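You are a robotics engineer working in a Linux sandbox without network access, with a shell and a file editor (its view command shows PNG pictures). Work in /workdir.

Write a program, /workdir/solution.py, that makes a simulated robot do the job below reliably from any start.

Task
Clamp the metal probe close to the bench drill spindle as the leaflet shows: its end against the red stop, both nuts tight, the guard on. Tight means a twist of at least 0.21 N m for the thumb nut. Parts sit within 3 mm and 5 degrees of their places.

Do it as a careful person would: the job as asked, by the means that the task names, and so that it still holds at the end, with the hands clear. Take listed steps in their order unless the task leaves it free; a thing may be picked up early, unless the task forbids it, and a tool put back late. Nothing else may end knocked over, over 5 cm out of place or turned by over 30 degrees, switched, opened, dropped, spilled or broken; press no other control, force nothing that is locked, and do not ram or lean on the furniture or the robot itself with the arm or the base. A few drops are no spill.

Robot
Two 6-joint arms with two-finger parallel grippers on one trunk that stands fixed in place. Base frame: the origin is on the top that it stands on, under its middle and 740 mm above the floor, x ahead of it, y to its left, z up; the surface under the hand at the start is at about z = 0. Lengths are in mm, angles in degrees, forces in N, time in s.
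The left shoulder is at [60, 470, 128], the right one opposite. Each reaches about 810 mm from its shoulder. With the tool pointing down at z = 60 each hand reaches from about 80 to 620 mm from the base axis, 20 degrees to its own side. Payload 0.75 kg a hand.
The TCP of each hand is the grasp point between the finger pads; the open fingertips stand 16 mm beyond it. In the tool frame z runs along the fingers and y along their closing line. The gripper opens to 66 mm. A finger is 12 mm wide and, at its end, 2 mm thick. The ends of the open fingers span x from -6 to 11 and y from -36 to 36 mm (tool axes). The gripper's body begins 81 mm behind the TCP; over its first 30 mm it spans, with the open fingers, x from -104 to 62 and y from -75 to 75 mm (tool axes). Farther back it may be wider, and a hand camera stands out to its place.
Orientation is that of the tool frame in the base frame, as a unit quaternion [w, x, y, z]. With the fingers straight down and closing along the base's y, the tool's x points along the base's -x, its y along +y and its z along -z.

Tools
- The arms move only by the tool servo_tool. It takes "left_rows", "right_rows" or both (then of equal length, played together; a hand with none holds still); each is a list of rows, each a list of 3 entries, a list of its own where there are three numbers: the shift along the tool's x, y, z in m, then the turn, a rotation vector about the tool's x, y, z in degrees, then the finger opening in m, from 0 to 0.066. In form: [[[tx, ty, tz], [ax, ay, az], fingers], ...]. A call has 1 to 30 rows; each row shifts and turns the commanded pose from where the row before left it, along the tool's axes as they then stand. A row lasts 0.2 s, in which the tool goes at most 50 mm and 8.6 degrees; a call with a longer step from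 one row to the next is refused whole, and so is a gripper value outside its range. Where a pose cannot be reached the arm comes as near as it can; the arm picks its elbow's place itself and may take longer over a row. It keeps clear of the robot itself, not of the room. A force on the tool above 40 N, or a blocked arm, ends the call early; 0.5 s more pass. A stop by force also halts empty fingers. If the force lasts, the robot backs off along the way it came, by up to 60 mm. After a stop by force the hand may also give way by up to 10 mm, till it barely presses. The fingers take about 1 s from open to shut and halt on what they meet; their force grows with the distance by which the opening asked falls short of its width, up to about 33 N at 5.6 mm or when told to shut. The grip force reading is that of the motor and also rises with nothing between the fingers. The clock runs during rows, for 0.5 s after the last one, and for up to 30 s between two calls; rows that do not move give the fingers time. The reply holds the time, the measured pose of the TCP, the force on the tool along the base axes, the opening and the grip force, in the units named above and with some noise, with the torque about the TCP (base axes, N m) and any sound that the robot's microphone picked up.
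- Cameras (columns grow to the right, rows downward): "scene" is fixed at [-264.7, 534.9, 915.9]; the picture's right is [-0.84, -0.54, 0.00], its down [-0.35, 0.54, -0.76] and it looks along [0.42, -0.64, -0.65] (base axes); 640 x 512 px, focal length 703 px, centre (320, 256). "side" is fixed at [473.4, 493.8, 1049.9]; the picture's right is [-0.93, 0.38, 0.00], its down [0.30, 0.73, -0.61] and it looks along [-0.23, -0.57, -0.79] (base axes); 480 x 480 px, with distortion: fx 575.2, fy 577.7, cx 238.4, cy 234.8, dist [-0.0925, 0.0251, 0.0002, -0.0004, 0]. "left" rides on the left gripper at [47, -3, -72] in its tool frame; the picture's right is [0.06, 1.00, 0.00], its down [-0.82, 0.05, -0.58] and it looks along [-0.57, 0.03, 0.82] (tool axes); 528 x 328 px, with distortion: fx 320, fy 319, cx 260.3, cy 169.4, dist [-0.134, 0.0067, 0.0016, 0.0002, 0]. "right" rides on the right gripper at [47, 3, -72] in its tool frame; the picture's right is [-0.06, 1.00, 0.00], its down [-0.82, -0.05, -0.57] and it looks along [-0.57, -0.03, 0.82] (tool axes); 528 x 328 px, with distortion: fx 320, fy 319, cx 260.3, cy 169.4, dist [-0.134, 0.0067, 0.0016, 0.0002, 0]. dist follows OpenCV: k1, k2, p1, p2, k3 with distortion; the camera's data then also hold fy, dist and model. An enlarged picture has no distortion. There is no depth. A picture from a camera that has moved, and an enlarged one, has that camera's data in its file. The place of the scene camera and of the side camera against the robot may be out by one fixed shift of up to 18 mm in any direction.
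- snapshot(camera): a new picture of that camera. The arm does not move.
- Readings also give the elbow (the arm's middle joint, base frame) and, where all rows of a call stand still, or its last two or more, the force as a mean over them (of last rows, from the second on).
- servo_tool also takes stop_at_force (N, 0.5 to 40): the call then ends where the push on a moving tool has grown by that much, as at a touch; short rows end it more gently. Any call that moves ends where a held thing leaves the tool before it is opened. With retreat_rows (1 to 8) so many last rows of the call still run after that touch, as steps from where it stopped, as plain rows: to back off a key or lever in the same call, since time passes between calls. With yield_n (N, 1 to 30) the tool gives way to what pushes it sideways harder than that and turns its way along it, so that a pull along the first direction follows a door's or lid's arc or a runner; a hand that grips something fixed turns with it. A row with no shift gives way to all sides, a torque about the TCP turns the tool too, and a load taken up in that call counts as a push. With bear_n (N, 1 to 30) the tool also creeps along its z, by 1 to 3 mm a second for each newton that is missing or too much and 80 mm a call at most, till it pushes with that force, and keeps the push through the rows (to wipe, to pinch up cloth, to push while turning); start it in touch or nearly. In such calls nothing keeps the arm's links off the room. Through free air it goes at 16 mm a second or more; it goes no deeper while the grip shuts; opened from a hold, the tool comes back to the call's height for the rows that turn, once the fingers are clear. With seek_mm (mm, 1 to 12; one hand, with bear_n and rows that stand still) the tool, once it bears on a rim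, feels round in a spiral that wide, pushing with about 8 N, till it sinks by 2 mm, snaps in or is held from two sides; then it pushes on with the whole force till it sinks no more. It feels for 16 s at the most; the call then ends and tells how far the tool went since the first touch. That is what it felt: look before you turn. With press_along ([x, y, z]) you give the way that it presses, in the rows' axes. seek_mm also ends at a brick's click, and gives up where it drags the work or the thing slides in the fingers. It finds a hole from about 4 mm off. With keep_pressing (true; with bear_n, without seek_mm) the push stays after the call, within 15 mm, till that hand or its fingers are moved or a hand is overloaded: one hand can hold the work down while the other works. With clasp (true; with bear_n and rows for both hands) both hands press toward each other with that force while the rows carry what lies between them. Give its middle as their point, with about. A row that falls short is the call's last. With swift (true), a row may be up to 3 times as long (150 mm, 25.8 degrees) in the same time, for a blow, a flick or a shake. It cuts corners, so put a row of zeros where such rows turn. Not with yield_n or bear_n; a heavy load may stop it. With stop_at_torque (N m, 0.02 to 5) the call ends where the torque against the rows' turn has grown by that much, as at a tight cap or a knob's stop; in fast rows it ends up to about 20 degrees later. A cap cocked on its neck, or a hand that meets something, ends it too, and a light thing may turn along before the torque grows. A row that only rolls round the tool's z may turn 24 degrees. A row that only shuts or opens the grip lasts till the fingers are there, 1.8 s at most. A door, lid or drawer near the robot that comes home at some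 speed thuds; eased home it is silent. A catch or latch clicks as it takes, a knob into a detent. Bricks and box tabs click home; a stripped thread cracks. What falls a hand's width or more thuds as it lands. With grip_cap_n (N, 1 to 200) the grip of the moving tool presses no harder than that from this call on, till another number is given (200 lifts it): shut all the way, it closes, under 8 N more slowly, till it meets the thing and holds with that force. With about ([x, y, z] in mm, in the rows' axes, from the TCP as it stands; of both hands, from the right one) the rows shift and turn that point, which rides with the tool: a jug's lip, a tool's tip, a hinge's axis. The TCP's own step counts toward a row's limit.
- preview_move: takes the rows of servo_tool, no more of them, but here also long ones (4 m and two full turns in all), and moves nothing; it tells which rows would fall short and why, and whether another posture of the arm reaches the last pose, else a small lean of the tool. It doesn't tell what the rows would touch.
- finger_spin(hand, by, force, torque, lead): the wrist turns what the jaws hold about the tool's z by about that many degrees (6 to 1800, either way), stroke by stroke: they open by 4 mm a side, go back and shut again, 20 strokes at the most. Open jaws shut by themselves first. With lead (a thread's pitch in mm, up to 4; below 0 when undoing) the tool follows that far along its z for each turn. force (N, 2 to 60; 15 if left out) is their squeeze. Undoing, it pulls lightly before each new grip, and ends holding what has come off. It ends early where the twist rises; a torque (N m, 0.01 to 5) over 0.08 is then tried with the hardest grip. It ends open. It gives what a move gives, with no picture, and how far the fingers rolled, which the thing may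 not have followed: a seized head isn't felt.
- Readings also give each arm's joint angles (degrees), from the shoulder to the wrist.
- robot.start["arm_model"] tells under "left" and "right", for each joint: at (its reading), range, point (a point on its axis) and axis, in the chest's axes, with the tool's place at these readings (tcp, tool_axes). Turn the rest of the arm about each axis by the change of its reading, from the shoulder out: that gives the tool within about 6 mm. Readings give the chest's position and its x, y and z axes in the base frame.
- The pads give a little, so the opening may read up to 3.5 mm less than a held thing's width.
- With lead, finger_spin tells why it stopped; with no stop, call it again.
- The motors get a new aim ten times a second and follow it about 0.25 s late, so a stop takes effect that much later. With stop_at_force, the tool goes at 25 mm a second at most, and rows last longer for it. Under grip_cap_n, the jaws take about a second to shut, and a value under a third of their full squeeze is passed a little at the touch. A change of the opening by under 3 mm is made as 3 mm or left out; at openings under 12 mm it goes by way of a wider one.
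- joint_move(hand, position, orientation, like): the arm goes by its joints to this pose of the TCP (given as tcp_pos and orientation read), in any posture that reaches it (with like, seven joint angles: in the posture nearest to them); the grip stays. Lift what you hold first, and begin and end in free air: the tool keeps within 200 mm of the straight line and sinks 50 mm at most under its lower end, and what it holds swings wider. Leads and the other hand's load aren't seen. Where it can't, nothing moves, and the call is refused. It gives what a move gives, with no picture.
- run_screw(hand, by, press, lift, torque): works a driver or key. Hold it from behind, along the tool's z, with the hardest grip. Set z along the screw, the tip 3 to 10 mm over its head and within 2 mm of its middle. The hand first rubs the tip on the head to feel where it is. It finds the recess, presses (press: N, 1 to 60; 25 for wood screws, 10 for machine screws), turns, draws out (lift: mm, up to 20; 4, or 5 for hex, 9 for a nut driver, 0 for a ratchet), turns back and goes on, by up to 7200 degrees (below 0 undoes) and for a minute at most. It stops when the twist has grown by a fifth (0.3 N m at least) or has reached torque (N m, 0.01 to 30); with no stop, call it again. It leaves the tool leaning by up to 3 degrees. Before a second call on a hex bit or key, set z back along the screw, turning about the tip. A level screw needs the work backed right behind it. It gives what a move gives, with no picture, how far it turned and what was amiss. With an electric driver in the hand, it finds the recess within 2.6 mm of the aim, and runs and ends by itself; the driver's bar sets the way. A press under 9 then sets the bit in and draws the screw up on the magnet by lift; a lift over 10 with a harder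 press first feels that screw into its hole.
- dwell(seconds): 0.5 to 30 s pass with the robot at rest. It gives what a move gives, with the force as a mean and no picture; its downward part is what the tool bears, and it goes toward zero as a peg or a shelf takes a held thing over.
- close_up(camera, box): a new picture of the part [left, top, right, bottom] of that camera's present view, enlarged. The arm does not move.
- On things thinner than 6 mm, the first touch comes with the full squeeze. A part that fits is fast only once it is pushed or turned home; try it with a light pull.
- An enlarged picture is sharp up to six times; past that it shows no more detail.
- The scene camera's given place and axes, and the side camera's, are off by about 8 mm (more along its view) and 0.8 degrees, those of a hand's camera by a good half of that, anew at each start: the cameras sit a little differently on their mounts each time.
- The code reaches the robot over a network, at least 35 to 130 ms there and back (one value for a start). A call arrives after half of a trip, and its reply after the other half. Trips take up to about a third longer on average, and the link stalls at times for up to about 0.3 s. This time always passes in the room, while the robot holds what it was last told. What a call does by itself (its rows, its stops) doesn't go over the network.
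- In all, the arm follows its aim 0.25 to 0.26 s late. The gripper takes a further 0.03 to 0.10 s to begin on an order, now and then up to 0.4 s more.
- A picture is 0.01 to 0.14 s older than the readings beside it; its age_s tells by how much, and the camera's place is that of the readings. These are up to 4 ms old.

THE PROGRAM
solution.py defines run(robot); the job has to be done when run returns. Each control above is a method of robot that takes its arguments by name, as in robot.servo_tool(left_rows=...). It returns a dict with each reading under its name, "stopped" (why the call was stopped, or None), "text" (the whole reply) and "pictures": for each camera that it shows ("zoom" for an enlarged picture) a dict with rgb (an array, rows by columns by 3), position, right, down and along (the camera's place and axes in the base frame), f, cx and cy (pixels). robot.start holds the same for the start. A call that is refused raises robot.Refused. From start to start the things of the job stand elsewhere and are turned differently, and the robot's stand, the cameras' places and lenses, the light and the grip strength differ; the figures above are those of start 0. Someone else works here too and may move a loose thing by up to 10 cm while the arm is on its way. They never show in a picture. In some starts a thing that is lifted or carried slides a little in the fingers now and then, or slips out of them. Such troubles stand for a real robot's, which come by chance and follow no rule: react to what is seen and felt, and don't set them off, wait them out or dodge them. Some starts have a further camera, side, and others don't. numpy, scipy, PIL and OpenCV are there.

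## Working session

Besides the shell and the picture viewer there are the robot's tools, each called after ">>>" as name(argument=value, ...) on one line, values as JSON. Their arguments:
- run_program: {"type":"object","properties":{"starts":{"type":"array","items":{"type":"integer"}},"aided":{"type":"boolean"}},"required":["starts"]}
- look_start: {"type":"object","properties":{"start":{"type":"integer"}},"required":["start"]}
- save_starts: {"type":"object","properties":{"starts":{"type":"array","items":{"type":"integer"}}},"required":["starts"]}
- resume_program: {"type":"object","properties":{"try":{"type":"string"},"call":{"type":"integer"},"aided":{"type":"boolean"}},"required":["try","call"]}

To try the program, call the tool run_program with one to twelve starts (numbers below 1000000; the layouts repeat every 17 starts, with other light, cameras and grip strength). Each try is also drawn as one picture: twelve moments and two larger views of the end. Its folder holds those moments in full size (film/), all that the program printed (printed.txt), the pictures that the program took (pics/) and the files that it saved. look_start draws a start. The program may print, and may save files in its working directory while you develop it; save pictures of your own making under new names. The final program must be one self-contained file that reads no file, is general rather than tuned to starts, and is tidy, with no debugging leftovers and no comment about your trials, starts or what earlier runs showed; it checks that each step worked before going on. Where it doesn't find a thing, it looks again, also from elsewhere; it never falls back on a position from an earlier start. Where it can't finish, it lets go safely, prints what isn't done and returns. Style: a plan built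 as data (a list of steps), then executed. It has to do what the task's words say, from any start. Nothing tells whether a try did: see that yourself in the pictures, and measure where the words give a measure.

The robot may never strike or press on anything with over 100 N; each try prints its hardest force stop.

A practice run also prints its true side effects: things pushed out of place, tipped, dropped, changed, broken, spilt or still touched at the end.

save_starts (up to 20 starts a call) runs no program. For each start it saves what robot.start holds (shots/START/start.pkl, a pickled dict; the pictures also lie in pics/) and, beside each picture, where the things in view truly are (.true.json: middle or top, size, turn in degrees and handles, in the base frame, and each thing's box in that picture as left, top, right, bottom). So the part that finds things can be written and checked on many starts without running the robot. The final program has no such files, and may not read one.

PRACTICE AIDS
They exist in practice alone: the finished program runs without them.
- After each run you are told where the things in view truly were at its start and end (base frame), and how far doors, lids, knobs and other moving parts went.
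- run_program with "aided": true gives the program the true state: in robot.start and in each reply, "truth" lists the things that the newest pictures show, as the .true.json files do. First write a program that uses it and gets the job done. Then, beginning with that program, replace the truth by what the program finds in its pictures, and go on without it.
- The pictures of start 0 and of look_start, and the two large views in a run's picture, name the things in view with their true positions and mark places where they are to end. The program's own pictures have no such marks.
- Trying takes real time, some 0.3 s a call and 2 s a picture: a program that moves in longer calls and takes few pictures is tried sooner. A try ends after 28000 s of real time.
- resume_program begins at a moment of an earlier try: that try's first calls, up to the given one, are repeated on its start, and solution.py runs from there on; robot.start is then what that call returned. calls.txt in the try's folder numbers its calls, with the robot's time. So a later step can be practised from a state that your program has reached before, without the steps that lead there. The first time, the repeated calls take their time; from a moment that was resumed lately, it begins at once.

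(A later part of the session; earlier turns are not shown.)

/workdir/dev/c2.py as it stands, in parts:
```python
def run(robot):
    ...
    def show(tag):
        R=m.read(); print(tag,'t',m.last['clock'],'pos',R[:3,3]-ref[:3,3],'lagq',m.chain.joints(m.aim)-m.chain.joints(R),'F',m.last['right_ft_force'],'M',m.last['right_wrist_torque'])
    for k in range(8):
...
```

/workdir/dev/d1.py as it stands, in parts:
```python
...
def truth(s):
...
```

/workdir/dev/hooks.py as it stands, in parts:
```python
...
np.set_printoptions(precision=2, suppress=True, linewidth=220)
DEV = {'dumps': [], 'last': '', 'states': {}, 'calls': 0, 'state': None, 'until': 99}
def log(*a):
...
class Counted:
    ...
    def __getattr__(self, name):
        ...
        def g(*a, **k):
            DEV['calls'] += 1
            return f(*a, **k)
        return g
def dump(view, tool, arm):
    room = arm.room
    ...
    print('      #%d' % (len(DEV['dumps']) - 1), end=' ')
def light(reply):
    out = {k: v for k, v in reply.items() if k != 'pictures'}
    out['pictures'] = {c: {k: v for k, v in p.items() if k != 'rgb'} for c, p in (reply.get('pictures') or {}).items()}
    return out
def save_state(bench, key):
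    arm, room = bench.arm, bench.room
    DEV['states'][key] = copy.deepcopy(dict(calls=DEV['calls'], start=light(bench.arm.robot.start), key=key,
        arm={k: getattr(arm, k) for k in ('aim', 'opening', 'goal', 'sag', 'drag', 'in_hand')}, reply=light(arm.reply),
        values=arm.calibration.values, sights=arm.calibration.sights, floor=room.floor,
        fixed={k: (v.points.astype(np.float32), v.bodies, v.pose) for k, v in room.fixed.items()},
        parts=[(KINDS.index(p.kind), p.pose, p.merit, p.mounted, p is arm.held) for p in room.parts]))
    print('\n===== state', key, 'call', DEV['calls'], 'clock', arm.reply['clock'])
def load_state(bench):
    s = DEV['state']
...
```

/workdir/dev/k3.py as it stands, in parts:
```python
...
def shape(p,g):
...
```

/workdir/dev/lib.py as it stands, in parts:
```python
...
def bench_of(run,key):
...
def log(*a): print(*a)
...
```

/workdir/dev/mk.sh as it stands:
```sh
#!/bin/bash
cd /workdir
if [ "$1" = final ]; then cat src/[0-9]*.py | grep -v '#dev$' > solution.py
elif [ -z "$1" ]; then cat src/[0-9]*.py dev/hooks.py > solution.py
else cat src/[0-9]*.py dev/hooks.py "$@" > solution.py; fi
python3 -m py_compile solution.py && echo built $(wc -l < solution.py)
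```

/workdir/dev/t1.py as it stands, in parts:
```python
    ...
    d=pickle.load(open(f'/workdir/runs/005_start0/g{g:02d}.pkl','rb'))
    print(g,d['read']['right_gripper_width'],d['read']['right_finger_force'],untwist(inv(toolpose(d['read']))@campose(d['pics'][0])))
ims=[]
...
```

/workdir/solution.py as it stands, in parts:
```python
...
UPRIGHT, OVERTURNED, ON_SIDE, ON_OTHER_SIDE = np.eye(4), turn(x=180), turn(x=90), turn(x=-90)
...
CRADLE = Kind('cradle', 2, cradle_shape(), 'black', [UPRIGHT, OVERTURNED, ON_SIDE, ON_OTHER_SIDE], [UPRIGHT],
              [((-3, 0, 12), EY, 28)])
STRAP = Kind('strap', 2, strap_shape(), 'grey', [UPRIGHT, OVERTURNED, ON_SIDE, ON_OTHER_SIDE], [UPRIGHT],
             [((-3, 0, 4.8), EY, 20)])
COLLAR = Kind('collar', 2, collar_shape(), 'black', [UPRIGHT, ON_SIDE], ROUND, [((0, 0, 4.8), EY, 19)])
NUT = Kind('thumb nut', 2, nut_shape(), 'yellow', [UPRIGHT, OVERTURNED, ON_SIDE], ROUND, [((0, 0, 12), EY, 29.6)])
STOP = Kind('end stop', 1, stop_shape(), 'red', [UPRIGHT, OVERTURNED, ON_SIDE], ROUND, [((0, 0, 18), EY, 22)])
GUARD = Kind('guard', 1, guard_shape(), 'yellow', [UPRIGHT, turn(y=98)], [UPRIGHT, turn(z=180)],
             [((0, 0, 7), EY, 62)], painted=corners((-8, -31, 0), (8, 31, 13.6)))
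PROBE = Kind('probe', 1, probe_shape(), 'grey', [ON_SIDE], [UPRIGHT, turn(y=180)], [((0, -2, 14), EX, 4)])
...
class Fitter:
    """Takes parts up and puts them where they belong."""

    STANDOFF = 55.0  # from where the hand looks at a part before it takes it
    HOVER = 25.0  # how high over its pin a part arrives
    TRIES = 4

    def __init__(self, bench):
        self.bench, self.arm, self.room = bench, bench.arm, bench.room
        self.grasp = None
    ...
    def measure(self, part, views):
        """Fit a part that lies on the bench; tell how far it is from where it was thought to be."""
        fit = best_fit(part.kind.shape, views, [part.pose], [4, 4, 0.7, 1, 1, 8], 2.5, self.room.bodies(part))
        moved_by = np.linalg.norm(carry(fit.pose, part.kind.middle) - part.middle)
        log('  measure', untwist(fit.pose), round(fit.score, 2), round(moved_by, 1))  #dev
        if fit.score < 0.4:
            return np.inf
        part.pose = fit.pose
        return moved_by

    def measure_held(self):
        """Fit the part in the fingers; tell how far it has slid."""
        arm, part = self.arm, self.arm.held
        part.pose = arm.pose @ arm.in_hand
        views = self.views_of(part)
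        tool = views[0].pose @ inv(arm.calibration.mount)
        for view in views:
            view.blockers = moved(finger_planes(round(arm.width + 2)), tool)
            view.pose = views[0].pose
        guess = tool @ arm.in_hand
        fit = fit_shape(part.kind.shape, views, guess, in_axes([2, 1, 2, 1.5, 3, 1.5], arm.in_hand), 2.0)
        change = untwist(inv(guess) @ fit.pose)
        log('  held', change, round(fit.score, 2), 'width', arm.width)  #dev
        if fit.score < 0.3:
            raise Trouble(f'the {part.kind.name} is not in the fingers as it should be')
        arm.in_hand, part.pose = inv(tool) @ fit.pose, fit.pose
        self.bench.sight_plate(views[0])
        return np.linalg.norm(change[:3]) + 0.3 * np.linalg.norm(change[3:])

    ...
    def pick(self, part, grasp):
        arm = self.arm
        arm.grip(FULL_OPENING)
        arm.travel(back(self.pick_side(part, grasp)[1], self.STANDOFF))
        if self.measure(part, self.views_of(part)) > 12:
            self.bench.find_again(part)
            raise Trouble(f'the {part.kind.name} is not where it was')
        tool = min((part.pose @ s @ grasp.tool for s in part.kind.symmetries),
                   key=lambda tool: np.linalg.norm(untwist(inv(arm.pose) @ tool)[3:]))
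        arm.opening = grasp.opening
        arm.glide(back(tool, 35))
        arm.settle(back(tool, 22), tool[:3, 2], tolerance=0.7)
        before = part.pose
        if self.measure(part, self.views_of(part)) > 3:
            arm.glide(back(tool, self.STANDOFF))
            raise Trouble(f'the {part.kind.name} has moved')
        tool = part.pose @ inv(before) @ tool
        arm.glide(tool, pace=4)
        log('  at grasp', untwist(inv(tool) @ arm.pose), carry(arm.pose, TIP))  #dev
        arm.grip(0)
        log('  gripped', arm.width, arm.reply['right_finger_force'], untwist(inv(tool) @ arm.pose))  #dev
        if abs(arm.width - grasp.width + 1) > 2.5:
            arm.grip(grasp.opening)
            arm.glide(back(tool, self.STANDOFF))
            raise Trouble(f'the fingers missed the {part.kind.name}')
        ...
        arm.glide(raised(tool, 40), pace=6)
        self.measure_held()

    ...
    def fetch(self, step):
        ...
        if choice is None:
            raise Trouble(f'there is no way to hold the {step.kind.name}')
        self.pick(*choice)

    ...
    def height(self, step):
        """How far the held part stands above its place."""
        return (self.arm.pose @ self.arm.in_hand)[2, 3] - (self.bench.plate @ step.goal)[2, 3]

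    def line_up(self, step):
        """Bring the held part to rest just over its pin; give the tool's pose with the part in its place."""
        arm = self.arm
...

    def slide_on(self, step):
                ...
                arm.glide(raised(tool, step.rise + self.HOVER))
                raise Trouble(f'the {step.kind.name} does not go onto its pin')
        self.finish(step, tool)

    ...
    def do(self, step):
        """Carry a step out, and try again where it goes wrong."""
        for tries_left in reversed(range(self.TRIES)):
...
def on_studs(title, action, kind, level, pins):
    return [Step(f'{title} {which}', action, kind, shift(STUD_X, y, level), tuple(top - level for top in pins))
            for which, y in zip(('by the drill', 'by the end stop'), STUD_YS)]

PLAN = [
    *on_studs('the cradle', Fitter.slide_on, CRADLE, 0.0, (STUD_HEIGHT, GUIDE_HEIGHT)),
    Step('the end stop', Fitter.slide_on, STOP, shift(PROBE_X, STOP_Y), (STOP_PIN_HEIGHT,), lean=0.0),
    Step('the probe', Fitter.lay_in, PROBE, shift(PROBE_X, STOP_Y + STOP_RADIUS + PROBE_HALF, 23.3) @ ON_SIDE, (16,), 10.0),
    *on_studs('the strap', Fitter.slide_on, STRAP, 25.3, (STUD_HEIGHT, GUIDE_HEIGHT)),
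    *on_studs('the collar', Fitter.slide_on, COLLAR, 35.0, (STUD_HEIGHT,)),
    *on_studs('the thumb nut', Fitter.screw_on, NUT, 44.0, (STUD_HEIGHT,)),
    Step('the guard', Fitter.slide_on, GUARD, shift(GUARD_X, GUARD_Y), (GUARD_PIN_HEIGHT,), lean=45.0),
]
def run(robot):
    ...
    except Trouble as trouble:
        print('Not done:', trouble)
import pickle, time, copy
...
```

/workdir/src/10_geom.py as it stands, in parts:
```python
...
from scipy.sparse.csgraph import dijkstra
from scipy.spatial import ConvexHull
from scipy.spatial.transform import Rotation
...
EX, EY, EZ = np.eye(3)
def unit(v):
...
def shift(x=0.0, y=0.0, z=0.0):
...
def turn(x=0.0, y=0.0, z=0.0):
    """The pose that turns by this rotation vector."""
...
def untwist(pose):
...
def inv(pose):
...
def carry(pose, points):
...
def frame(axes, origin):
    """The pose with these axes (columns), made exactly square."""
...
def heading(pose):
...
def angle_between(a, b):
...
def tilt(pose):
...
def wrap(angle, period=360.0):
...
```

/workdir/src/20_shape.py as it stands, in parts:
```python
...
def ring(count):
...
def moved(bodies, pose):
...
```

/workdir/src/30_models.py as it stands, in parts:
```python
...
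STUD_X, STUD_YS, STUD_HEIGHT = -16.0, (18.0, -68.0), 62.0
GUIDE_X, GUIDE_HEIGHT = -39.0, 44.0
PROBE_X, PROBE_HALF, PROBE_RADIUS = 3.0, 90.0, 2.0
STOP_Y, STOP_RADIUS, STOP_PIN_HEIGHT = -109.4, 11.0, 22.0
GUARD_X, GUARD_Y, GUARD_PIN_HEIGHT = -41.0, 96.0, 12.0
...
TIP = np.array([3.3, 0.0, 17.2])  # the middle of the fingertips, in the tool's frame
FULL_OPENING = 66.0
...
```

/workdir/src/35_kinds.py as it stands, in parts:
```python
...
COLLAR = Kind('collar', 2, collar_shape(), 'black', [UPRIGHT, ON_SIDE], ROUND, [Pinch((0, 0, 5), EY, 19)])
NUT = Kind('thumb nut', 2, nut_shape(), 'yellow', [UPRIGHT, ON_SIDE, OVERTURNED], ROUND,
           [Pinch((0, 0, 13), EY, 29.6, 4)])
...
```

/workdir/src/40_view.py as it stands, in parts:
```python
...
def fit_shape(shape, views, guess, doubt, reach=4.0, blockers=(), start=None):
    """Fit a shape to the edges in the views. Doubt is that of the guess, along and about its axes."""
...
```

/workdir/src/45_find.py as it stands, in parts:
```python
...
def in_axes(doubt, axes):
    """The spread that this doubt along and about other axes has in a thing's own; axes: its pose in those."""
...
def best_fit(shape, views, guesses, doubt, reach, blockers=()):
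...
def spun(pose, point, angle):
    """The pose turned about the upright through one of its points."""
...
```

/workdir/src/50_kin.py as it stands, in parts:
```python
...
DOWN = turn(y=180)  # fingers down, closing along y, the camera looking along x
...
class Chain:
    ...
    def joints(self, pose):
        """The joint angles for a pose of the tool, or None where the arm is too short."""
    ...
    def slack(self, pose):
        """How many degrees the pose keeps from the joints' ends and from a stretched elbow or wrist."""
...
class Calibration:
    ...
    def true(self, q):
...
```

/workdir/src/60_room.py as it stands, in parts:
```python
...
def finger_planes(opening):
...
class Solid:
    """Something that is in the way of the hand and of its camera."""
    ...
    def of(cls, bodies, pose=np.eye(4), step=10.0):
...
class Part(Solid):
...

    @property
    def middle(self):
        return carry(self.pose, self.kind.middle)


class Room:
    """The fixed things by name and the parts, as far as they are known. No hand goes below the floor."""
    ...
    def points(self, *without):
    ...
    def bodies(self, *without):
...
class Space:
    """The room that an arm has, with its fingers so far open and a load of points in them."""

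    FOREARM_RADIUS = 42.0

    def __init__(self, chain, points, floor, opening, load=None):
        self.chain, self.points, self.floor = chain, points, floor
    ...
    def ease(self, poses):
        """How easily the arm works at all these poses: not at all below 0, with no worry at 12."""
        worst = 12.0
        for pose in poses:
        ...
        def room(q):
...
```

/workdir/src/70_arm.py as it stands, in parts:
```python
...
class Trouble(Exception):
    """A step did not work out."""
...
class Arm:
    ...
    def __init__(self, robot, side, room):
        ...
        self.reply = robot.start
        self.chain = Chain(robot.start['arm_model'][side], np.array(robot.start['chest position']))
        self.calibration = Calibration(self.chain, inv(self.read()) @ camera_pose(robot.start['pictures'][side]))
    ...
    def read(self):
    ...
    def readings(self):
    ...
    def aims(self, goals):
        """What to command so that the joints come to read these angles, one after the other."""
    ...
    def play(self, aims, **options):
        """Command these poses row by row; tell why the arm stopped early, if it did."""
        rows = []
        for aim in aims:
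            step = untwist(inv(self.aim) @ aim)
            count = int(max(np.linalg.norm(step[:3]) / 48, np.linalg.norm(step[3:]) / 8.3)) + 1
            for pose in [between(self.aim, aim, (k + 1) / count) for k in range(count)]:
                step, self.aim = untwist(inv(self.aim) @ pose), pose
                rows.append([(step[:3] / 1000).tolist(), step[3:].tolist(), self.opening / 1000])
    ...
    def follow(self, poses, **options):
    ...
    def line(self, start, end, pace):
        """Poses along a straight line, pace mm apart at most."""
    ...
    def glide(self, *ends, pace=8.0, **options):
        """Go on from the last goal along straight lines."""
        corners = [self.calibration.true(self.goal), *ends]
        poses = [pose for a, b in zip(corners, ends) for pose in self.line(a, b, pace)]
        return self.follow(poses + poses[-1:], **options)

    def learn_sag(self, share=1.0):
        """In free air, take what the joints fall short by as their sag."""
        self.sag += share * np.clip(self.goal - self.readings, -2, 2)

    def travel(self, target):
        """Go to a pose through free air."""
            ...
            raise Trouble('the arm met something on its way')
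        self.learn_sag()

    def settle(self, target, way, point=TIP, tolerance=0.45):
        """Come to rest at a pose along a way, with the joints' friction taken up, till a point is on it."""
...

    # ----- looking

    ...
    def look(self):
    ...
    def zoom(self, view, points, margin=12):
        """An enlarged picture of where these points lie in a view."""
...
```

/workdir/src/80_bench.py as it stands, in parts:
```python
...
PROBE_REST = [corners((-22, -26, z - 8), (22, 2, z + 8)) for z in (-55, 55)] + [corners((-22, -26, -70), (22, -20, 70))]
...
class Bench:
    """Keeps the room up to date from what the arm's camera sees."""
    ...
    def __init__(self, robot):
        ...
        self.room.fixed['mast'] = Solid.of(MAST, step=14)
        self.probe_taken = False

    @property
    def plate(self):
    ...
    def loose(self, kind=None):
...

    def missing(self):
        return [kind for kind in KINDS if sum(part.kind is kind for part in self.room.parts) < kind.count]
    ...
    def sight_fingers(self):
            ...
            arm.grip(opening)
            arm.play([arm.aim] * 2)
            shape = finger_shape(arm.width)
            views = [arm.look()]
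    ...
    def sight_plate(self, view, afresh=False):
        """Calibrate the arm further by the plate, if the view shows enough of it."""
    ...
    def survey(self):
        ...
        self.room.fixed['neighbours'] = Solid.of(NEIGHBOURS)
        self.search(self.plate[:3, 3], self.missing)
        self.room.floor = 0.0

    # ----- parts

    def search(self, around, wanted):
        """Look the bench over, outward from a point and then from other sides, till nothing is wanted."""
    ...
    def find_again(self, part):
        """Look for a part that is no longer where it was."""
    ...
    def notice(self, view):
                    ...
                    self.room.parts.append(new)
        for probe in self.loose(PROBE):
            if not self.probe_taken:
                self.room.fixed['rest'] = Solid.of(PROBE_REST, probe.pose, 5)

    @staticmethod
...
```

```bash
cd /workdir && python3 - <<'E'
s=open('/workdir/src/70_arm.py').read()
a=s.index("    def settle("); b=s.index("    # ----- looking")
s=s[:a]+'''    def settle(self, target, way, point=TIP, tolerance=0.8):
        """Come to rest at a pose along a way, and come again till a point of the tool is on it."""
        before = shift(*-10 * unit(way)) @ target
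        goal = self.calibration.readings(target)
        back = self.calibration.readings(before) - goal
        back = np.where(np.abs(back) < 0.7, np.copysign(0.7, back), back)
        stopped = self.follow([*self.line(self.bound_for, before, 8), *self.line(before, target, 3.4), target])
        for attempt in range(5):
            miss = carry(self.pose, point) - carry(target, point)
            along = miss @ unit(way)
            across = np.linalg.norm(miss - along * unit(way))
            log('  settle', attempt, miss, round(np.linalg.norm(untwist(inv(target) @ self.pose)[3:]), 2), self.sag)  #dev
            if stopped or np.linalg.norm(miss) > 8:
                raise Trouble('the arm does not get where it should')
            if attempt == 4 or (across < tolerance * (1 + 0.15 * attempt) and abs(along) < 1.6):
                return
            self.learn_sag(0.7)
            stopped = self.play(self.aims([goal + share * back for share in (1, 1, 0.6, 0.3, 0, 0)]))

    def grip(self, opening, **options):
        self.opening = float(np.clip(opening, 0, FULL_OPENING))
        self.play([self.aim], **options)

'''+s[b:]
s=s.replace("""        corners = [self.calibration.true(self.goal), *ends]
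        poses = [pose for a, b in zip(corners, ends) for pose in self.line(a, b, pace)]
""","""        poses = [pose for a, b in zip([self.bound_for, *ends], ends) for pose in self.line(a, b, pace)]
""")
s=s.replace("""    @property
    def width(self):""","""    @property
    def bound_for(self):
        return self.calibration.true(self.goal)

    @property
    def width(self):""")
s=s.replace("""    def learn_sag(self, share=1.0):
        \"\"\"In free air, take what the joints fall short by as their sag.\"\"\"
        self.sag += share * np.clip(self.goal - self.readings, -2, 2)
""","""    def learn_sag(self, share):
        \"\"\"In free air, take a share of what the joints fall short by as their sag.\"\"\"
        self.sag = np.clip(self.sag + share * (self.goal - self.readings), -1.5, 1.5)
""")
s=s.replace("        self.learn_sag()\n","        self.learn_sag(0.5)\n")
s=s.replace("""        rows = []
        for aim in aims:
            step = untwist(inv(self.aim) @ aim)
            count = int(max(np.linalg.norm(step[:3]) / 48, np.linalg.norm(step[3:]) / 8.3)) + 1
""","""        rows, longest = [], 3 if options.get('swift') else 1
        for aim in aims:
            step = untwist(inv(self.aim) @ aim)
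            count = int(max(np.linalg.norm(step[:3]) / 48, np.linalg.norm(step[3:]) / 8.4) / longest) + 1
""")
s=s.replace("step, self.aim = untwist(inv(self.aim) @ pose), pose","step, self.aim = untwist(inv(self.aim) @ pose).round(6), pose")
open('/workdir/src/70_arm.py','w').write(s)

s=open('/workdir/src/80_bench.py').read()
s=s.replace("""        self.probe_taken = False
""","")
s=s.replace("""        for probe in self.loose(PROBE):
            if not self.probe_taken:
                self.room.fixed['rest'] = Solid.of(PROBE_REST, probe.pose, 5)
""","")
s=s.replace("""        self.search(self.plate[:3, 3], self.missing)
""","""        self.search(self.plate[:3, 3], self.missing)
        for probe in self.loose(PROBE):
            self.room.fixed['rest'] = Solid.of(PROBE_REST, probe.pose, 5)
""")
s=s.replace("""            arm.play([arm.aim] * 2)
""","")
s=s.replace("""    def missing(self):""","""    def spots(self, part):
        \"\"\"Free places on the bench that the arm reaches with ease, the best first.\"\"\"
        grid = np.array(list(itertools.product(np.arange(120, 440, 20), np.arange(-520, 40, 20), [0.0])))
        free = cKDTree(self.room.points(part) * [1, 1, 0]).query(grid)[0] - np.ptp(part.points, axis=0).max() / 2
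        far = np.linalg.norm((grid - self.arm.chain.shoulder)[:, :2], axis=1)
        cost = np.abs(far - 330) + np.linalg.norm(grid - part.middle, axis=1) / 2 - 4 * np.minimum(free, 35)
        out = []
        for k in np.argsort(cost):
            if free[k] > 10 and all(np.linalg.norm(grid[k] - spot) > 35 for spot in out):
                out.append(grid[k])
        return out[:12]

    def missing(self):""")
open('/workdir/src/80_bench.py','w').write(s)
s=open('/workdir/src/10_geom.py').read()
s=s.replace("import ConvexHull","import ConvexHull, cKDTree")
open('/workdir/src/10_geom.py','w').write(s)
E
cat > src/85_choose.py <<'E'
# --------------------------------------------------------------------------- choosing grasps

STANDOFF = 55.0  # from where the hand looks at a part before it takes it
HOVER = 25.0  # how high over its pin a part arrives


def back(pose, distance):
    return pose @ shift(z=-distance)


def raised(pose, height):
    return shift(z=height) @ pose


class Grasp(NamedTuple):
    """A way to hold a part: the tool's pose in the part's frame.

    A hand that comes askew, turned about the upright, squares the part up as its fingers close.
    """
    tool: np.ndarray
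    width: float
    lean: float
    cost: float
    askew: float = 0.0

    @property
    def opening(self):
        return FULL_OPENING if self.askew else min(self.width + 14, FULL_OPENING)

    def sides(self, kind, pose):
        """The poses of the tool, pointing down more than sideways, with the part at this pose."""
        tools = [pose @ symmetry @ self.tool for symmetry in kind.symmetries]
        return [spun(tool, TIP, self.askew) for tool in tools if tool[2, 2] < -0.62 and abs(tool[2, 1]) < 0.15]


@functools.lru_cache(None)
def grasps(kind):
    """All ways to hold a kind; the lean is toward the side without the camera, from upright."""
    out = []
    for rank, pinch in enumerate(kind.pinches):
        up = kind.rests[0][2, :3]
        up = up if abs(up @ pinch.closing) < 0.5 else np.roll(up, 1)
        for side, lean in itertools.product((1,) if kind.round else (1, -1), range(-180, 180, 5)):
            upright = frame(np.c_[np.cross(side * pinch.closing, up), side * pinch.closing, up], pinch.point)
            tool = upright @ turn(y=lean) @ DOWN @ shift(*pinch.depth * EZ - TIP)
            out.append(Grasp(tool, pinch.width, lean, 6.0 * rank))
    return out


class Chooser:
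    """Works out how the hand can take a part and put it down, with room to spare."""

    def __init__(self, bench):
        self.bench, self.arm, self.room = bench, bench.arm, bench.room

    def space(self, grasp, part=None):
        return Space(self.arm.chain, self.room.points(self.arm.held, part), 0.0, grasp.opening)

    def best_side(self, part, pose, grasp, rises=(40,)):
        """The ease and the tool's pose on the best side of a part at this pose."""
        best = (-np.inf, None)
        tools = sorted(grasp.sides(part.kind, pose), key=lambda tool: -self.arm.chain.slack(tool))
        space = self.space(grasp, part) if tools else None
        for tool in tools:
            ease = space.ease([tool, back(tool, 20), back(tool, STANDOFF), *(raised(tool, rise) for rise in rises)])
            best = max(best, (ease, tool), key=lambda option: option[0])
            if ease >= Space.AMPLE:
                break
        return best

    def place_side(self, step, part, grasp):
        rise = step.rise + HOVER
        return self.best_side(part, self.bench.plate @ step.goal, grasp, (rise / 2, rise))

    def endings(self, step, part):
        """The grasps with which a step can be carried out, each with its ease and its cost, the best first."""
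        options = [(self.place_side(step, part, grasp)[0], grasp.cost + abs(grasp.lean - step.lean) / 10, grasp)
                   for grasp in grasps(step.kind)]
        return sorted((option for option in options if option[0] >= 0), key=lambda option: option[1] - option[0])

    def direct(self, endings, part, pose):
        """The merit of the best of these grasps for a part at this pose, the grasp, and the tool's pose."""
        best = (-np.inf, None, None)
        for place_ease, cost, grasp in endings:
            if place_ease - cost > best[0]:
                ease, tool = self.best_side(part, pose, grasp)
                if ease >= 0 and min(ease, place_ease) - cost > best[0]:
                    best = (min(ease, place_ease) - cost, grasp, tool)
        return best

    def holds(self, part):
        """Every way to take a part up as it lies, with its merit and the tool's pose."""
        out = []
        for askew in (0, -30, 30):
            for grasp in grasps(part.kind):
                if askew and (part.kind.round or not 15 < grasp.width < 30):
                    continue
                grasp = grasp._replace(askew=askew)
                ease, tool = self.best_side(part, part.pose, grasp)
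                if ease >= 0:
                    out.append((ease - grasp.cost - abs(askew) / 5 - angle_between(-tool[:3, 2], EZ) / 15, grasp, tool))
        return out

    def detour(self, endings, parts):
        """A part, a grasp, the tool's pose, and a pose on the bench from where the part is easier to take."""
        holds = sorted(((*hold, part) for part in parts for hold in self.holds(part)), key=lambda hold: -hold[0])
        spots = {part: self.bench.spots(part) for part in parts}

        @functools.lru_cache(None)
        def stations(part, number, least):
            rest = part.kind.rests[number]
            yaws = (0,) if part.kind.round and abs(rest[2, 2]) > 0.9 else sorted(range(-180, 180, 30), key=abs)
            poses = (shift(*spot) @ turn(z=yaw) @ rest @ shift(*-part.kind.middle) for spot in spots[part] for yaw in yaws)
            poses = (raised(pose, -carry(pose, part.kind.shape.points)[:, 2].min()) for pose in poses)
            good = (pose for pose in poses if self.direct(endings[:12], part, pose)[0] >= least)
            return list(itertools.islice(good, 30))

        for least in (4, -4, -np.inf):
            for _, grasp, tool, part in holds:
                straight = grasp._replace(askew=0)
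                for number, rest in enumerate(part.kind.rests):
                    for pose in stations(part, number, least) if straight.sides(part.kind, rest) else []:
                        if self.best_side(part, pose, straight)[0] >= 4:
                            return part, grasp, tool, pose
        return None


E
cat > src/90_job.py <<'E'
# --------------------------------------------------------------------------- handling parts


class Fitter:
    """Takes parts up and puts them where they belong."""

    TRIES = 5

    def __init__(self, bench):
        self.bench, self.arm, self.room = bench, bench.arm, bench.room
        self.chooser = Chooser(bench)
        self.grasp, self.origin = None, None

    # ----- measuring

    def views_of(self, part):
        view = self.arm.look()
        return [view, self.arm.zoom(view, carry(part.pose, part.kind.shape.points))]

    def measure(self, part):
        """Fit a part that lies on the bench; tell how far it is from where it was thought to be."""
        doubt = [4, 4, 0.1, 0.1, 0.1, 8] if part.kind is PROBE else [4, 4, 0.7, 1, 1, 8]
        fit = best_fit(part.kind.shape, self.views_of(part), [part.pose], doubt, 2.5, self.room.bodies(part))
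        moved_by = np.linalg.norm(carry(fit.pose, part.kind.middle) - part.middle)
        log('  measure', untwist(fit.pose), round(fit.score, 2), round(moved_by, 1))  #dev
        if fit.score < 0.4:
            return np.inf
        part.pose = fit.pose
        return moved_by

    def range_probe(self, probe):
        """One view does not tell how high a thin rod lies: take two, side by side."""
        arm, here, views = self.arm, self.arm.bound_for, []
        for side in (-1, 1):
            arm.travel(raised(here, 25) @ shift(y=30 * side))
            views.append(arm.look())
        arm.travel(here)
        ray = probe.middle - probe.seen_from
        guesses = [shift(*ray * (level - probe.middle[2]) / ray[2]) @ probe.pose for level in range(2, 46, 6)]
        fit = best_fit(PROBE.shape, views, guesses, [5, 5, 5, 4, 4, 4], 3.0, self.room.bodies(probe, self.room.fixed.get('rest')))
        log('  ranged', fit.pose[:3, 3], 90 - tilt(fit.pose), round(fit.score, 2))  #dev
        if fit.score < 0.35:
            return np.inf
        along = fit.pose[:3, 2]
        level, across = fit.pose[2, 3], unit(np.cross(EZ, along))
        for usual in (PROBE_RADIUS, PROBE_RADIUS + PROBE.level):
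            if abs(level - usual) < 2.5 and abs(along[2]) < 0.03:
                level, along = usual, along * [1, 1, 0]
        probe.pose = frame(np.c_[across, np.cross(along, across), along], (*fit.pose[:2, 3], level))
        if level == PROBE_RADIUS + PROBE.level:
            self.room.fixed['rest'] = Solid.of(PROBE_REST, probe.pose, 5)
        return 0.0

    def measure_held(self):
        """Fit the part in the fingers; tell how far it has slid."""
        arm, part = self.arm, self.arm.held
        part.pose = arm.pose @ arm.in_hand
        views = self.views_of(part)
        tool = views[0].pose @ inv(arm.calibration.mount)
        for view in views:
            view.blockers = moved(finger_planes(round(arm.width + 2)), tool)
            view.pose = views[0].pose
        doubt = [3, 1, 0.05, 1, 0.02, 1] if part.kind is PROBE else [2, 1, 2, 1.5, 3, 1.5]
        guess, doubt = tool @ arm.in_hand, in_axes(doubt, arm.in_hand)
        fit = fit_shape(part.kind.shape, views, guess, doubt, 2.0)
        if fit.score < 0.55 and part.kind is not PROBE:
            slides = [tool @ shift(*TIP + (x, 0, z)) @ turn(y=pitch) @ shift(*-TIP) @ arm.in_hand
                      for x, z, pitch in itertools.product((-4, 0, 4), (0, 5), (-12, 0, 12))]
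            fit = max((fit_shape(part.kind.shape, views, slid, doubt, 2.0) for slid in slides),
                      key=lambda fit: fit.score * fit.support)
        change = untwist(inv(guess) @ fit.pose)
        log('  held', change, round(fit.score, 2), 'width', arm.width)  #dev
        self.bench.sight_plate(views[0])
        if fit.score < 0.3:
            return np.inf
        arm.in_hand, part.pose = inv(tool) @ fit.pose, fit.pose
        return np.linalg.norm(change[:3]) + 0.3 * np.linalg.norm(change[3:])

    # ----- taking up and putting down

    def pick(self, part, grasp, tool):
        arm, name = self.arm, part.kind.name
        arm.opening = FULL_OPENING
        arm.travel(back(tool, STANDOFF))
        before = part.pose
        if (self.range_probe(part) if part.kind is PROBE else self.measure(part)) > 12:
            self.bench.find_again(part)
            raise Trouble(f'the {name} is not where it was')
        tool = min(grasp.sides(part.kind, part.pose) or [tool], key=lambda side: np.abs(side - tool).sum())
        if self.chooser.space(grasp, part).ease([tool, back(tool, 20)]) < -4:
            raise Trouble(f'the {name} lies otherwise than it seemed to')
        arm.opening = grasp.opening
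        arm.settle(back(tool, 22), tool[:3, 2], tolerance=min(1.5, (grasp.opening - grasp.width) / 6))
        before = part.pose
        if self.measure(part) > 3:
            arm.glide(back(tool, STANDOFF))
            raise Trouble(f'the {name} has moved')
        tool = part.pose @ inv(before) @ tool
        arm.glide(tool, pace=4)
        log('  at grasp', untwist(inv(tool) @ arm.pose), carry(arm.pose, TIP))  #dev
        arm.grip(0)
        log('  gripped', arm.width, arm.reply['right_finger_force'], untwist(inv(tool) @ arm.pose))  #dev
        if abs(arm.width - grasp.width + 1) > 2.5:
            arm.grip(grasp.opening)
            arm.glide(back(tool, STANDOFF))
            raise Trouble(f'the fingers missed the {name}')
        part.pose = spun(part.pose, carry(inv(part.pose) @ tool, TIP), grasp.askew)
        arm.held, arm.in_hand, arm.held_width = part, inv(arm.pose) @ part.pose, arm.width
        self.grasp, self.origin = grasp._replace(askew=0), part.pose
        arm.glide(raised(tool, 40), pace=6)

    def release(self):
        """Let go, and draw the hand back."""
        arm = self.arm
        arm.held.pose, arm.held = arm.pose @ arm.in_hand, None
        arm.grip(self.grasp.opening)
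        arm.glide(back(arm.bound_for, STANDOFF), pace=10)

    def set_down(self, pose):
        """Put the held part on the bench at this pose."""
        arm, part = self.arm, self.arm.held
        tool = self.chooser.best_side(part, pose, self.grasp)[1]
        pose = tool @ inv(self.grasp.tool)
        arm.travel(raised(tool, HOVER))
        self.measure_held()
        flat = min((pose @ symmetry @ inv(arm.in_hand) for symmetry in part.kind.symmetries),
                   key=lambda side: np.abs(side - tool).sum())
        arm.glide(raised(flat, 6), raised(flat, -1), pace=4)
        self.release()

    def fetch(self, step):
        """Take up a part for a step, in a grasp with which it can be put in its place."""
        bench, chooser = self.bench, self.chooser
        bench.search(bench.plate[:3, 3], lambda: not bench.loose(step.kind))
        parts = bench.loose(step.kind)
        if not parts:
            raise Trouble(f'no {step.kind.name} is to be seen')
        endings = chooser.endings(step, parts[0])
        for _ in range(3):
            (_, grasp, tool), part = max(((chooser.direct(endings, part, part.pose), part) for part in parts),
                                         key=lambda option: option[0][0])
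            if grasp is not None:
                log('direct', part.middle, grasp.lean, grasp.cost)  #dev
                return self.pick(part, grasp, tool)
            detour = chooser.detour(endings, parts)
            if detour is None:
                break
            log('detour', detour[0].middle, detour[1].lean, detour[1].cost, detour[1].askew, untwist(detour[3]))  #dev
            self.pick(*detour[:3])
            self.set_down(detour[3])
        raise Trouble(f'there is no way to hold the {step.kind.name}')

    # ----- fitting

    def height(self, step):
        """How far the held part stands above its place."""
        return (self.arm.pose @ self.arm.in_hand)[2, 3] - (self.bench.plate @ step.goal)[2, 3]

    def line_up(self, step, tool=None):
        """Bring the held part to rest just over its pin; give the tool's pose with the part in its place."""
        arm, bench = self.arm, self.bench
        if tool is None:
            tool = self.chooser.place_side(step, arm.held, self.grasp._replace(tool=inv(arm.in_hand)))[1]
        place = inv(bench.plate) @ tool @ arm.in_hand
        arm.travel(raised(tool, step.rise + HOVER))
        slid = self.measure_held()
        for _ in range(3):
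            tool = bench.plate @ place @ inv(arm.in_hand)
            if slid > (2.5 if step.kind is PROBE else 30) or self.chooser.space(self.grasp).ease([tool]) < -4:
                self.set_down(self.origin)
                raise Trouble(f'the {step.kind.name} has slid too far in the fingers')
            arm.settle(raised(tool, step.rise + 4), -EZ, arm.in_hand[:3, 3])
            slid = self.measure_held()
            if slid < 0.9:
                break
        return tool

    def lower(self, step, tool, height, past):
        """Push the part down to a height, feeling round for the hole if it halts above; tell if it got past."""
        arm = self.arm
        arm.glide(raised(tool, height), pace=4)
        log('  down', height, round(self.height(step), 1), untwist(inv(tool) @ arm.pose), arm.reply['right_ft_force'])  #dev
        for radius in (1.2, 2.2, 3.2):
            if self.height(step) < past:
                return True
            arm.follow([shift(*radius * way) @ raised(tool, height) for way in [*ring(10), 0 * EX]])
            log('  wiggled', radius, round(self.height(step), 1), untwist(inv(tool) @ arm.pose), arm.reply['right_ft_force'])  #dev
        return self.height(step) < past

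    def slide_on(self, step):
        arm = self.arm
        tool = self.line_up(step)
        for height, past in [*((entry - 11, entry - 5.5) for entry in step.entries), (-4, 2.5)]:
            if not self.lower(step, tool, height, past):
                arm.glide(raised(tool, step.rise + HOVER))
                raise Trouble(f'the {step.kind.name} does not go onto its pin')
        arm.glide(tool)
        self.finish(step)

    def lay_in(self, step):
        arm, along = self.arm, self.bench.plate[:3, 1]
        tool = self.line_up(step._replace(goal=shift(y=1.8) @ step.goal))
        arm.glide(raised(tool, -2), pace=3)
        log('  down', untwist(inv(tool) @ arm.pose), arm.reply['right_ft_force'])  #dev
        if self.height(step) > 3 or self.measure_held() > 3:
            arm.glide(raised(tool, step.rise + HOVER))
            self.set_down(self.origin)
            raise Trouble('the probe does not go down into the grooves')
        arm.glide(shift(*-6 * along) @ raised(tool, -1), pace=1.5)
        log('  slid', untwist(inv(tool) @ arm.pose), arm.reply['right_ft_force'])  #dev
        self.finish(step)

    def finish(self, step):
        arm, part = self.arm, self.arm.held
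        self.release()
        arm.grip(FULL_OPENING)
        goal = self.bench.plate @ step.goal
        doubt = [0.3, 0.1, 3, 0.1, 0.1, 0.1] if part.kind is PROBE else [2, 2, 2, 2, 2, 3]
        near = min((goal @ symmetry for symmetry in part.kind.symmetries), key=lambda side: np.abs(side - part.pose).sum())
        fit = fit_shape(part.kind.shape, self.views_of(part), near, doubt, 2.0, self.room.bodies(part))
        log('  result', untwist(inv(near) @ fit.pose), round(fit.score, 2))  #dev
        part.pose, part.mounted = goal, True

    # ----- screwing

    def stroke(self, step):
        """The tool's pose at the start of the longest free clockwise stroke round a nut, and its angle."""
        arm, goal = self.arm, self.bench.plate @ step.goal
        space, axis = self.chooser.space(self.grasp), arm.in_hand[:3, 3]
        tools = [spun(goal @ inv(arm.in_hand), axis, -angle) for angle in range(0, 360, 5)]
        free = [space.ease([tool, raised(tool, step.rise + 4)]) > 3 for tool in tools]
        best = (0, None)
        for first in range(len(tools)):
            count = 0
            while count < 33 and free[first + count - len(tools)] and free[first + count + 1 - len(tools)]:
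                count += 1
            best = max(best, (count, tools[first]), key=lambda option: option[0])
        return best[1], 5 * best[0]

    def screw_on(self, step):
        arm = self.arm
        tool, angle = self.stroke(step)
        log('  stroke', angle, arm.chain.joints(tool))  #dev
        tool = self.line_up(step, tool)
        axis = arm.in_hand[:3, 3]
        arm.glide(raised(tool, step.rise - 7), pace=3)
        log('  on tip', round(self.height(step), 1), untwist(inv(tool) @ arm.pose), arm.reply['right_ft_force'])  #dev
        height = self.height(step)
        nut, arm.held = arm.held, None
        for count in range(DEV.get('strokes', 80)):
            angles = np.linspace(0, angle, int(angle / 8) + 2)
            arm.opening = 0.0
            press = 5 if count < 3 else 1
            stopped = arm.follow([arm.bound_for] + [raised(spun(tool, axis, -a), height - press) for a in angles[1:]], stop_at_torque=0.3)
            log('  turned', count, arm.reply['clock'], round(height, 1), round(self.height(step), 1), arm.width, arm.reply['right_wrist_torque'], arm.reply['right_ft_force'], stopped, arm.reply['text'].split('chest position')[1][120:])  #dev
            at = wrap(heading(tool @ inv(arm.pose)), 360)
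            height = min(height, self.height(step) + 0.5) if count < 3 else height - 1.25 * angle / 360
            arm.opening = self.grasp.opening
            arm.play([arm.aim])
            arm.follow([raised(spun(tool, axis, -a), height) for a in [*np.linspace(at % 360, 0, int(at % 360 / 20) + 2)[1:], 0]], swift=True)
            if count % 4 == 0 or stopped:
                nut.pose = raised(self.bench.plate @ step.goal, height)
                views = self.views_of(nut)
                fit = fit_shape(NUT.shape, views, nut.pose, [1, 1, 3, 2, 2, 1], 2.0, self.room.bodies(nut))
                log('  nut', untwist(inv(self.bench.plate @ step.goal) @ fit.pose), round(fit.score, 2), truth(arm, 'thumb nut'))  #dev
                height = (inv(self.bench.plate @ step.goal) @ fit.pose)[2, 3]
            if stopped:
                DEV['stops'] = DEV.get('stops', 0) + 1
                if DEV['stops'] % 3 == 0:
                    break
        arm.glide(back(arm.bound_for, STANDOFF), pace=10)
        nut.pose, nut.mounted = self.bench.plate @ step.goal, True

    def do(self, step):
        """Carry a step out, and try again where it goes wrong."""
        for tries_left in reversed(range(self.TRIES)):
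            try:
                if self.arm.slipped:
                    part, self.arm.held = self.arm.held, None
                    part.pose = self.arm.pose @ self.arm.in_hand
                    self.arm.grip(FULL_OPENING)
                    self.bench.find_again(part)
                if self.arm.held is None:
                    self.fetch(step)
                return step.action(self, step)
            except Trouble as trouble:
                log('TROUBLE', trouble)  #dev
                if not tries_left:
                    raise


# --------------------------------------------------------------------------- the job


class Step(NamedTuple):
    title: str
    action: Callable
    kind: Kind
    goal: np.ndarray  # the part's pose on the plate
    entries: tuple  # the heights over its place at which the part meets its pins
    lean: float = 35.0  # the lean of the hand that shows the part best

    @property
    def rise(self):
        return self.entries[0]


def on_studs(title, action, kind, level, pins):
    return [Step(f'{title} {which}', action, kind, shift(STUD_X, y, level), tuple(top - level for top in pins))
            for which, y in zip(('by the drill', 'by the end stop'), STUD_YS)]


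PLAN = [
    *on_studs('the cradle', Fitter.slide_on, CRADLE, 0.0, (STUD_HEIGHT, GUIDE_HEIGHT)),
    Step('the end stop', Fitter.slide_on, STOP, shift(PROBE_X, STOP_Y), (STOP_PIN_HEIGHT,), lean=0.0),
    Step('the probe', Fitter.lay_in, PROBE, shift(PROBE_X, STOP_Y + STOP_RADIUS + PROBE_HALF, 23.3) @ ON_SIDE, (16,), 10.0),
    *on_studs('the strap', Fitter.slide_on, STRAP, 25.3, (STUD_HEIGHT, GUIDE_HEIGHT)),
    *on_studs('the collar', Fitter.slide_on, COLLAR, 35.0, (STUD_HEIGHT,)),
    *on_studs('the thumb nut', Fitter.screw_on, NUT, 44.0, (STUD_HEIGHT,)),
    Step('the guard', Fitter.slide_on, GUARD, shift(GUARD_X, GUARD_Y), (GUARD_PIN_HEIGHT,), lean=45.0),
]


def run(robot):
    bench = Bench(robot)
    fitter = Fitter(bench)
    first = load_state(bench)  #dev
    try:
        if first is None:  #dev
            bench.survey()  #dev
        for step in PLAN:
            number = [other is step for other in PLAN].index(True)  #dev
            if number < (first or 0) or number not in wanted_steps(robot): continue  #dev
            save_state(bench, number)  #dev
            if number >= DEV['until']: return  #dev
            log('=====', step.title)  #dev
            fitter.do(step)
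        save_state(bench, 11)  #dev
    except Trouble as trouble:
        print('Not done:', trouble)
E
python3 - <<'E'
s=open('/workdir/src/60_room.py').read()
s=s.replace("""    FOREARM_RADIUS = 42.0
""","""    FOREARM_RADIUS = 42.0
    AMPLE = 12.0
""")
s=s.replace("""not at all below 0, with no worry at 12.\"\"\"
        worst = 12.0""","""not at all below 0, with no worry at AMPLE.\"\"\"
        worst = self.AMPLE""")
open('/workdir/src/60_room.py','w').write(s)
s=open('/workdir/dev/hooks.py').read()
s=s.replace("""            DEV['calls'] += 1
            return f(*a, **k)""","""            DEV['calls'] += 1
            r = f(*a, **k)
            if isinstance(r, dict) and r.get('truth'): DEV['truth'] = r['truth']
            return r""")
s=s.replace("""def light(""","""def truth(arm, name):
    t = DEV.get('truth') or []
    return [{k: v for k, v in x.items() if k not in ('name', 'size', 'box', 'foot_top_z')} for x in t if isinstance(x, dict) and x.get('name') == name and x['centre'][2] > 30] or str(t)[:300]
def wanted_steps(robot):
    return range(11)
def light(""")
s=s.replace("""'clock', arm.reply['clock'])
def load""","""'clock', arm.reply['clock'], 'real', round(time.time() - DEV['t0']), 'cpu', round(time.process_time()))
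def load""")
s=s.replace("'until': 99}","'until': 99, 't0': time.time()}")
open('/workdir/dev/hooks.py','w').write(s)
E
cat > dev/p1.py <<'E'
"""offline planning over the 17 layouts, from truth"""
exec(open('/workdir/dev/lib.py').read())
import time
NAMES={'probe cradle':CRADLE,'strap clamp':STRAP,'clamp collar':COLLAR,'thumb nut':NUT,'end stop':STOP,'spark guard':GUARD,'short metal probe':PROBE}
def layout(s):
    T={}
    for f in glob.glob('/workdir/shots/%d/pics/*.true.json'%s):
        d=json.load(open(f)); d=d if isinstance(d,list) else d['things']
        for t in d: T[(t['name'],tuple(t['centre']))]=t
    b=bench_of('011',0); b.room.parts=[]
    b.room.fixed['foot']=Bench(b.arm.robot).room.fixed['foot']
    b.room.fixed['plate'].pose=shift(330,-212,16)
    for t in T.values():
        k=NAMES.get(t['name'])
        if t['name']=='leaflet' and t['centre'][1]<0: b.room.fixed['leaflet'].pose=shift(*t['centre'][:2])@turn(z=t['yaw']+90)@shift(-95)
        if not k: continue
        yaw=t['yaw']+90
        p=shift(*t['centre'][:2],k.level)@turn(z=yaw)@k.rests[0]
        if k is not PROBE: p=p@shift(*-k.middle*[1,1,0])
        b.room.parts.append(Part(k,p,1.0))
        if k is PROBE: b.room.fixed['rest']=Solid.of(PROBE_REST,p,5)
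    return b
if __name__=='__main__':
  for s in map(int,sys.argv[1:]):
    b=layout(s); ch=Chooser(b); out=[]
    for n,step in enumerate(PLAN):
        t=time.time(); parts=b.loose(step.kind)
        if not parts: out.append('%d:none'%n); continue
        E=ch.endings(step,parts[0]); txt=''
        for _ in range(3):
            (m,g,tool),part=max(((ch.direct(E,p,p.pose),p) for p in parts),key=lambda o:o[0][0])
            if g is not None: txt+='L%d/c%d/m%.0f'%(g.lean,g.cost,m); break
            d=ch.detour(E,parts)
            if d is None: txt+='FAIL'; break
            txt+='[%s L%d c%d a%d > %s %d]'%(d[0].middle[:2].round(),d[1].lean,d[1].cost,d[1].askew,d[3][:2,3].round(),heading(d[3])); d[0].pose=d[3]
        part.pose,part.mounted=b.plate@step.goal,True
        out.append('%d:%s(%.0fs)'%(n,txt,time.time()-t))
    print(s,' '.join(out),flush=True)
E
dev/mk.sh; (python3 dev/p1.py 0 1 2 3 4 5 6 7 8 > /tmp/p1a.txt 2>&1 & python3 dev/p1.py 9 10 11 12 13 14 15 16 > /tmp/p1b.txt 2>&1; wait); cat /tmp/p1a.txt /tmp/p1b.txt
```

```text
built 1867
0 0:L35/c0/m12(0s) 1:L25/c0/m11(1s) 2:L0/c0/m12(1s) 3:L10/c0/m12(1s) 4:[[ 225. -424.] L25 c0 a0 > [ 341. -522.] -59]L35/c0/m12(3s) 5:[[ 144. -351.] L35 c6 a0 > [ 122. -101.] -29]L25/c0/m11(2s) 6:L35/c0/m12(1s) 7:L35/c0/m12(1s) 8:L35/c0/m12(1s) 9:L35/c0/m12(0s) 10:FAIL(1s)
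1 0:L35/c0/m12(0s) 1:L30/c0/m12(1s) 2:L5/c0/m12(1s) 3:L10/c0/m12(1s) 4:[[ 215. -398.] L20 c0 a0 > [ 242. -439.] 29]L40/c6/m6(3s) 5:L25/c0/m7(1s) 6:L35/c0/m12(2s) 7:L35/c0/m12(1s) 8:L35/c0/m12(1s) 9:L35/c0/m12(0s) 10:L40/c0/m10(1s)
2 0:L30/c0/m9(0s) 1:[[280.  83.] L10 c0 a-30 > [ 121. -140.] 0]L35/c0/m11(2s) 2:L30/c0/m3(2s) 3:L10/c0/m12(1s) 4:[[ 231. -380.] L10 c0 a0 > [ 122. -140.] 0]L35/c0/m11(3s) 5:L30/c0/m3(1s) 6:L35/c0/m12(1s) 7:L35/c0/m12(0s) 8:L35/c0/m12(1s) 9:L35/c0/m12(0s) 10:L40/c0/m10(1s)
3 0:L30/c0/m12(0s) 1:L20/c0/m10(1s) 2:L0/c0/m12(1s) 3:L10/c0/m12(1s) 4:L35/c6/m6(1s) 5:[[ 173. -366.] L-35 c0 a-30 > [ 122. -241.] -29]L35/c0/m12(3s) 6:L35/c0/m12(2s) 7:L35/c0/m12(1s) 8:L35/c0/m12(2s) 9:L25/c0/m11(1s) 10:L45/c0/m5(1s)
4 0:L35/c0/m12(0s) 1:L20/c0/m10(1s) 2:L0/c0/m12(1s) 3:L10/c0/m12(1s) 4:[[ 224. -387.] L10 c0 a0 > [ 342. -519.] 29]L35/c0/m12(4s) 5:L30/c0/m1(1s) 6:L35/c0/m12(2s) 7:L35/c0/m12(1s) 8:L35/c0/m12(3s) 9:L-50/c0/m-5(2s) 10:FAIL(1s)
5 0:L20/c0/m1(0s) 1:L5/c0/m9(1s) 2:L0/c0/m12(1s) 3:L10/c0/m12(1s) 4:[[ 193. -445.] L45 c0 a0 > [ 340. -522.] -90]L35/c0/m12(3s) 5:FAIL(2s) 6:L35/c0/m12(1s) 7:L35/c0/m12(0s) 8:L35/c0/m12(1s) 9:L35/c0/m12(0s) 10:L45/c0/m6(1s)
6 0:L35/c0/m12(0s) 1:L20/c0/m10(1s) 2:L0/c0/m12(1s) 3:L10/c0/m12(1s) 4:[[  94. -320.] L-40 c0 a0 > [ 122. -139.] 29]L35/c0/m12(3s) 5:L-40/c0/m-1(1s) 6:L35/c0/m12(1s) 7:L40/c0/m12(1s) 8:L35/c0/m12(1s) 9:L35/c0/m12(0s) 10:L40/c0/m8(1s)
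7 0:L20/c0/m1(0s) 1:L20/c0/m10(0s) 2:L-35/c0/m2(1s) 3:L10/c0/m12(1s) 4:[[ 196. -352.] L-45 c0 a0 > [ 200. -138.] 90]L25/c0/m9(4s) 5:FAIL(2s) 6:L35/c0/m12(2s) 7:L40/c0/m12(0s) 8:L35/c0/m12(1s) 9:L35/c0/m11(1s) 10:L40/c0/m7(1s)
8 0:L35/c0/m12(0s) 1:L20/c0/m10(1s) 2:L30/c0/m2(2s) 3:L10/c0/m12(1s) 4:L35/c6/m6(1s) 5:L25/c0/m11(1s) 6:L35/c0/m12(2s) 7:L35/c0/m12(1s) 8:L35/c0/m12(3s) 9:FAIL(3s) 10:L40/c0/m5(1s)
9 0:L35/c0/m12(0s) 1:L40/c0/m11(1s) 2:L0/c0/m12(1s) 3:L10/c0/m12(1s) 4:[[ 187. -310.] L20 c0 a0 > [ 122. -160.] 0]L35/c0/m12(3s) 5:L25/c0/m5(1s) 6:L35/c0/m12(1s) 7:L35/c0/m12(0s) 8:L35/c0/m12(2s) 9:L40/c0/m12(1s) 10:L40/c0/m9(1s)
10 0:L30/c0/m12(0s) 1:L15/c0/m10(0s) 2:L5/c0/m12(1s) 3:L10/c0/m12(1s) 4:[[ 144. -342.] L30 c0 a30 > [ 122. -141.] -29]L20/c6/m4(4s) 5:L30/c0/m2(1s) 6:L35/c0/m12(2s) 7:L20/c0/m6(2s) 8:L35/c0/m12(3s) 9:L45/c0/m2(1s) 10:L45/c0/m7(1s)
11 0:L30/c0/m12(0s) 1:L20/c0/m10(0s) 2:L0/c0/m12(0s) 3:L10/c0/m12(1s) 4:[[ 200. -363.] L20 c0 a0 > [ 302. -420.] 0]L35/c6/m6(3s) 5:[[ 189. -445.] L40 c0 a0 > [ 340. -522.] -90]L35/c0/m12(2s) 6:L35/c0/m12(1s) 7:L35/c0/m12(0s) 8:L40/c0/m12(2s) 9:L25/c0/m11(1s) 10:FAIL(1s)
12 0:L25/c0/m7(0s) 1:L25/c0/m11(0s) 2:L0/c0/m12(1s) 3:L10/c0/m12(1s) 4:[[ 226. -388.] L10 c0 a0 > [ 122. -160.] 0]L35/c0/m12(4s) 5:L25/c0/m11(1s) 6:L35/c0/m12(1s) 7:L35/c0/m12(0s) 8:L35/c0/m12(1s) 9:L35/c0/m12(0s) 10:[[352.   9.] L5 c6 a0 > [ 160. -140.] 0]L40/c0/m10(3s)
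13 0:L25/c0/m7(0s) 1:L20/c0/m10(0s) 2:L30/c0/m3(1s) 3:L10/c0/m12(1s) 4:[[ 224. -499.] L25 c0 a0 > [ 242. -520.] 0]L40/c6/m4(3s) 5:L25/c0/m6(1s) 6:L35/c0/m12(1s) 7:L35/c0/m12(0s) 8:L35/c0/m12(1s) 9:L35/c0/m12(0s) 10:L40/c0/m10(1s)
14 0:L35/c0/m12(0s) 1:L20/c0/m10(0s) 2:L0/c0/m12(1s) 3:L10/c0/m12(1s) 4:[[ 210. -401.] L30 c0 a0 > [ 282. -420.] 0]L35/c6/m6(4s) 5:[[ 105. -338.] L40 c6 a0 > [ 122. -121.] -29]L25/c0/m11(4s) 6:L35/c0/m12(2s) 7:L30/c0/m12(1s) 8:L35/c0/m12(2s) 9:L35/c0/m12(1s) 10:L40/c0/m10(1s)
15 0:L20/c0/m1(0s) 1:L10/c0/m10(1s) 2:L0/c0/m12(1s) 3:L10/c0/m12(1s) 4:L40/c6/m-4(1s) 5:[[ 110. -329.] L35 c0 a30 > [ 201. -118.] 59]L20/c0/m9(4s) 6:L35/c0/m12(2s) 7:L35/c0/m12(0s) 8:L35/c0/m12(1s) 9:L35/c0/m12(0s) 10:L40/c0/m6(1s)
16 0:[[173.  12.] L0 c0 a0 > [140. -39.] 59]L30/c0/m9(4s) 1:L20/c0/m10(0s) 2:L0/c0/m12(1s) 3:L10/c0/m12(1s) 4:[[ 203. -477.] L35 c0 a0 > [ 301. -522.] -59]L25/c0/m7(3s) 5:L-35/c0/m1(1s) 6:L35/c0/m12(1s) 7:L35/c0/m12(0s) 8:L35/c0/m12(1s) 9:L35/c0/m12(0s) 10:[[326.  -8.] L5 c6 a0 > [ 140. -140.] 0]L40/c0/m10(4s)
```

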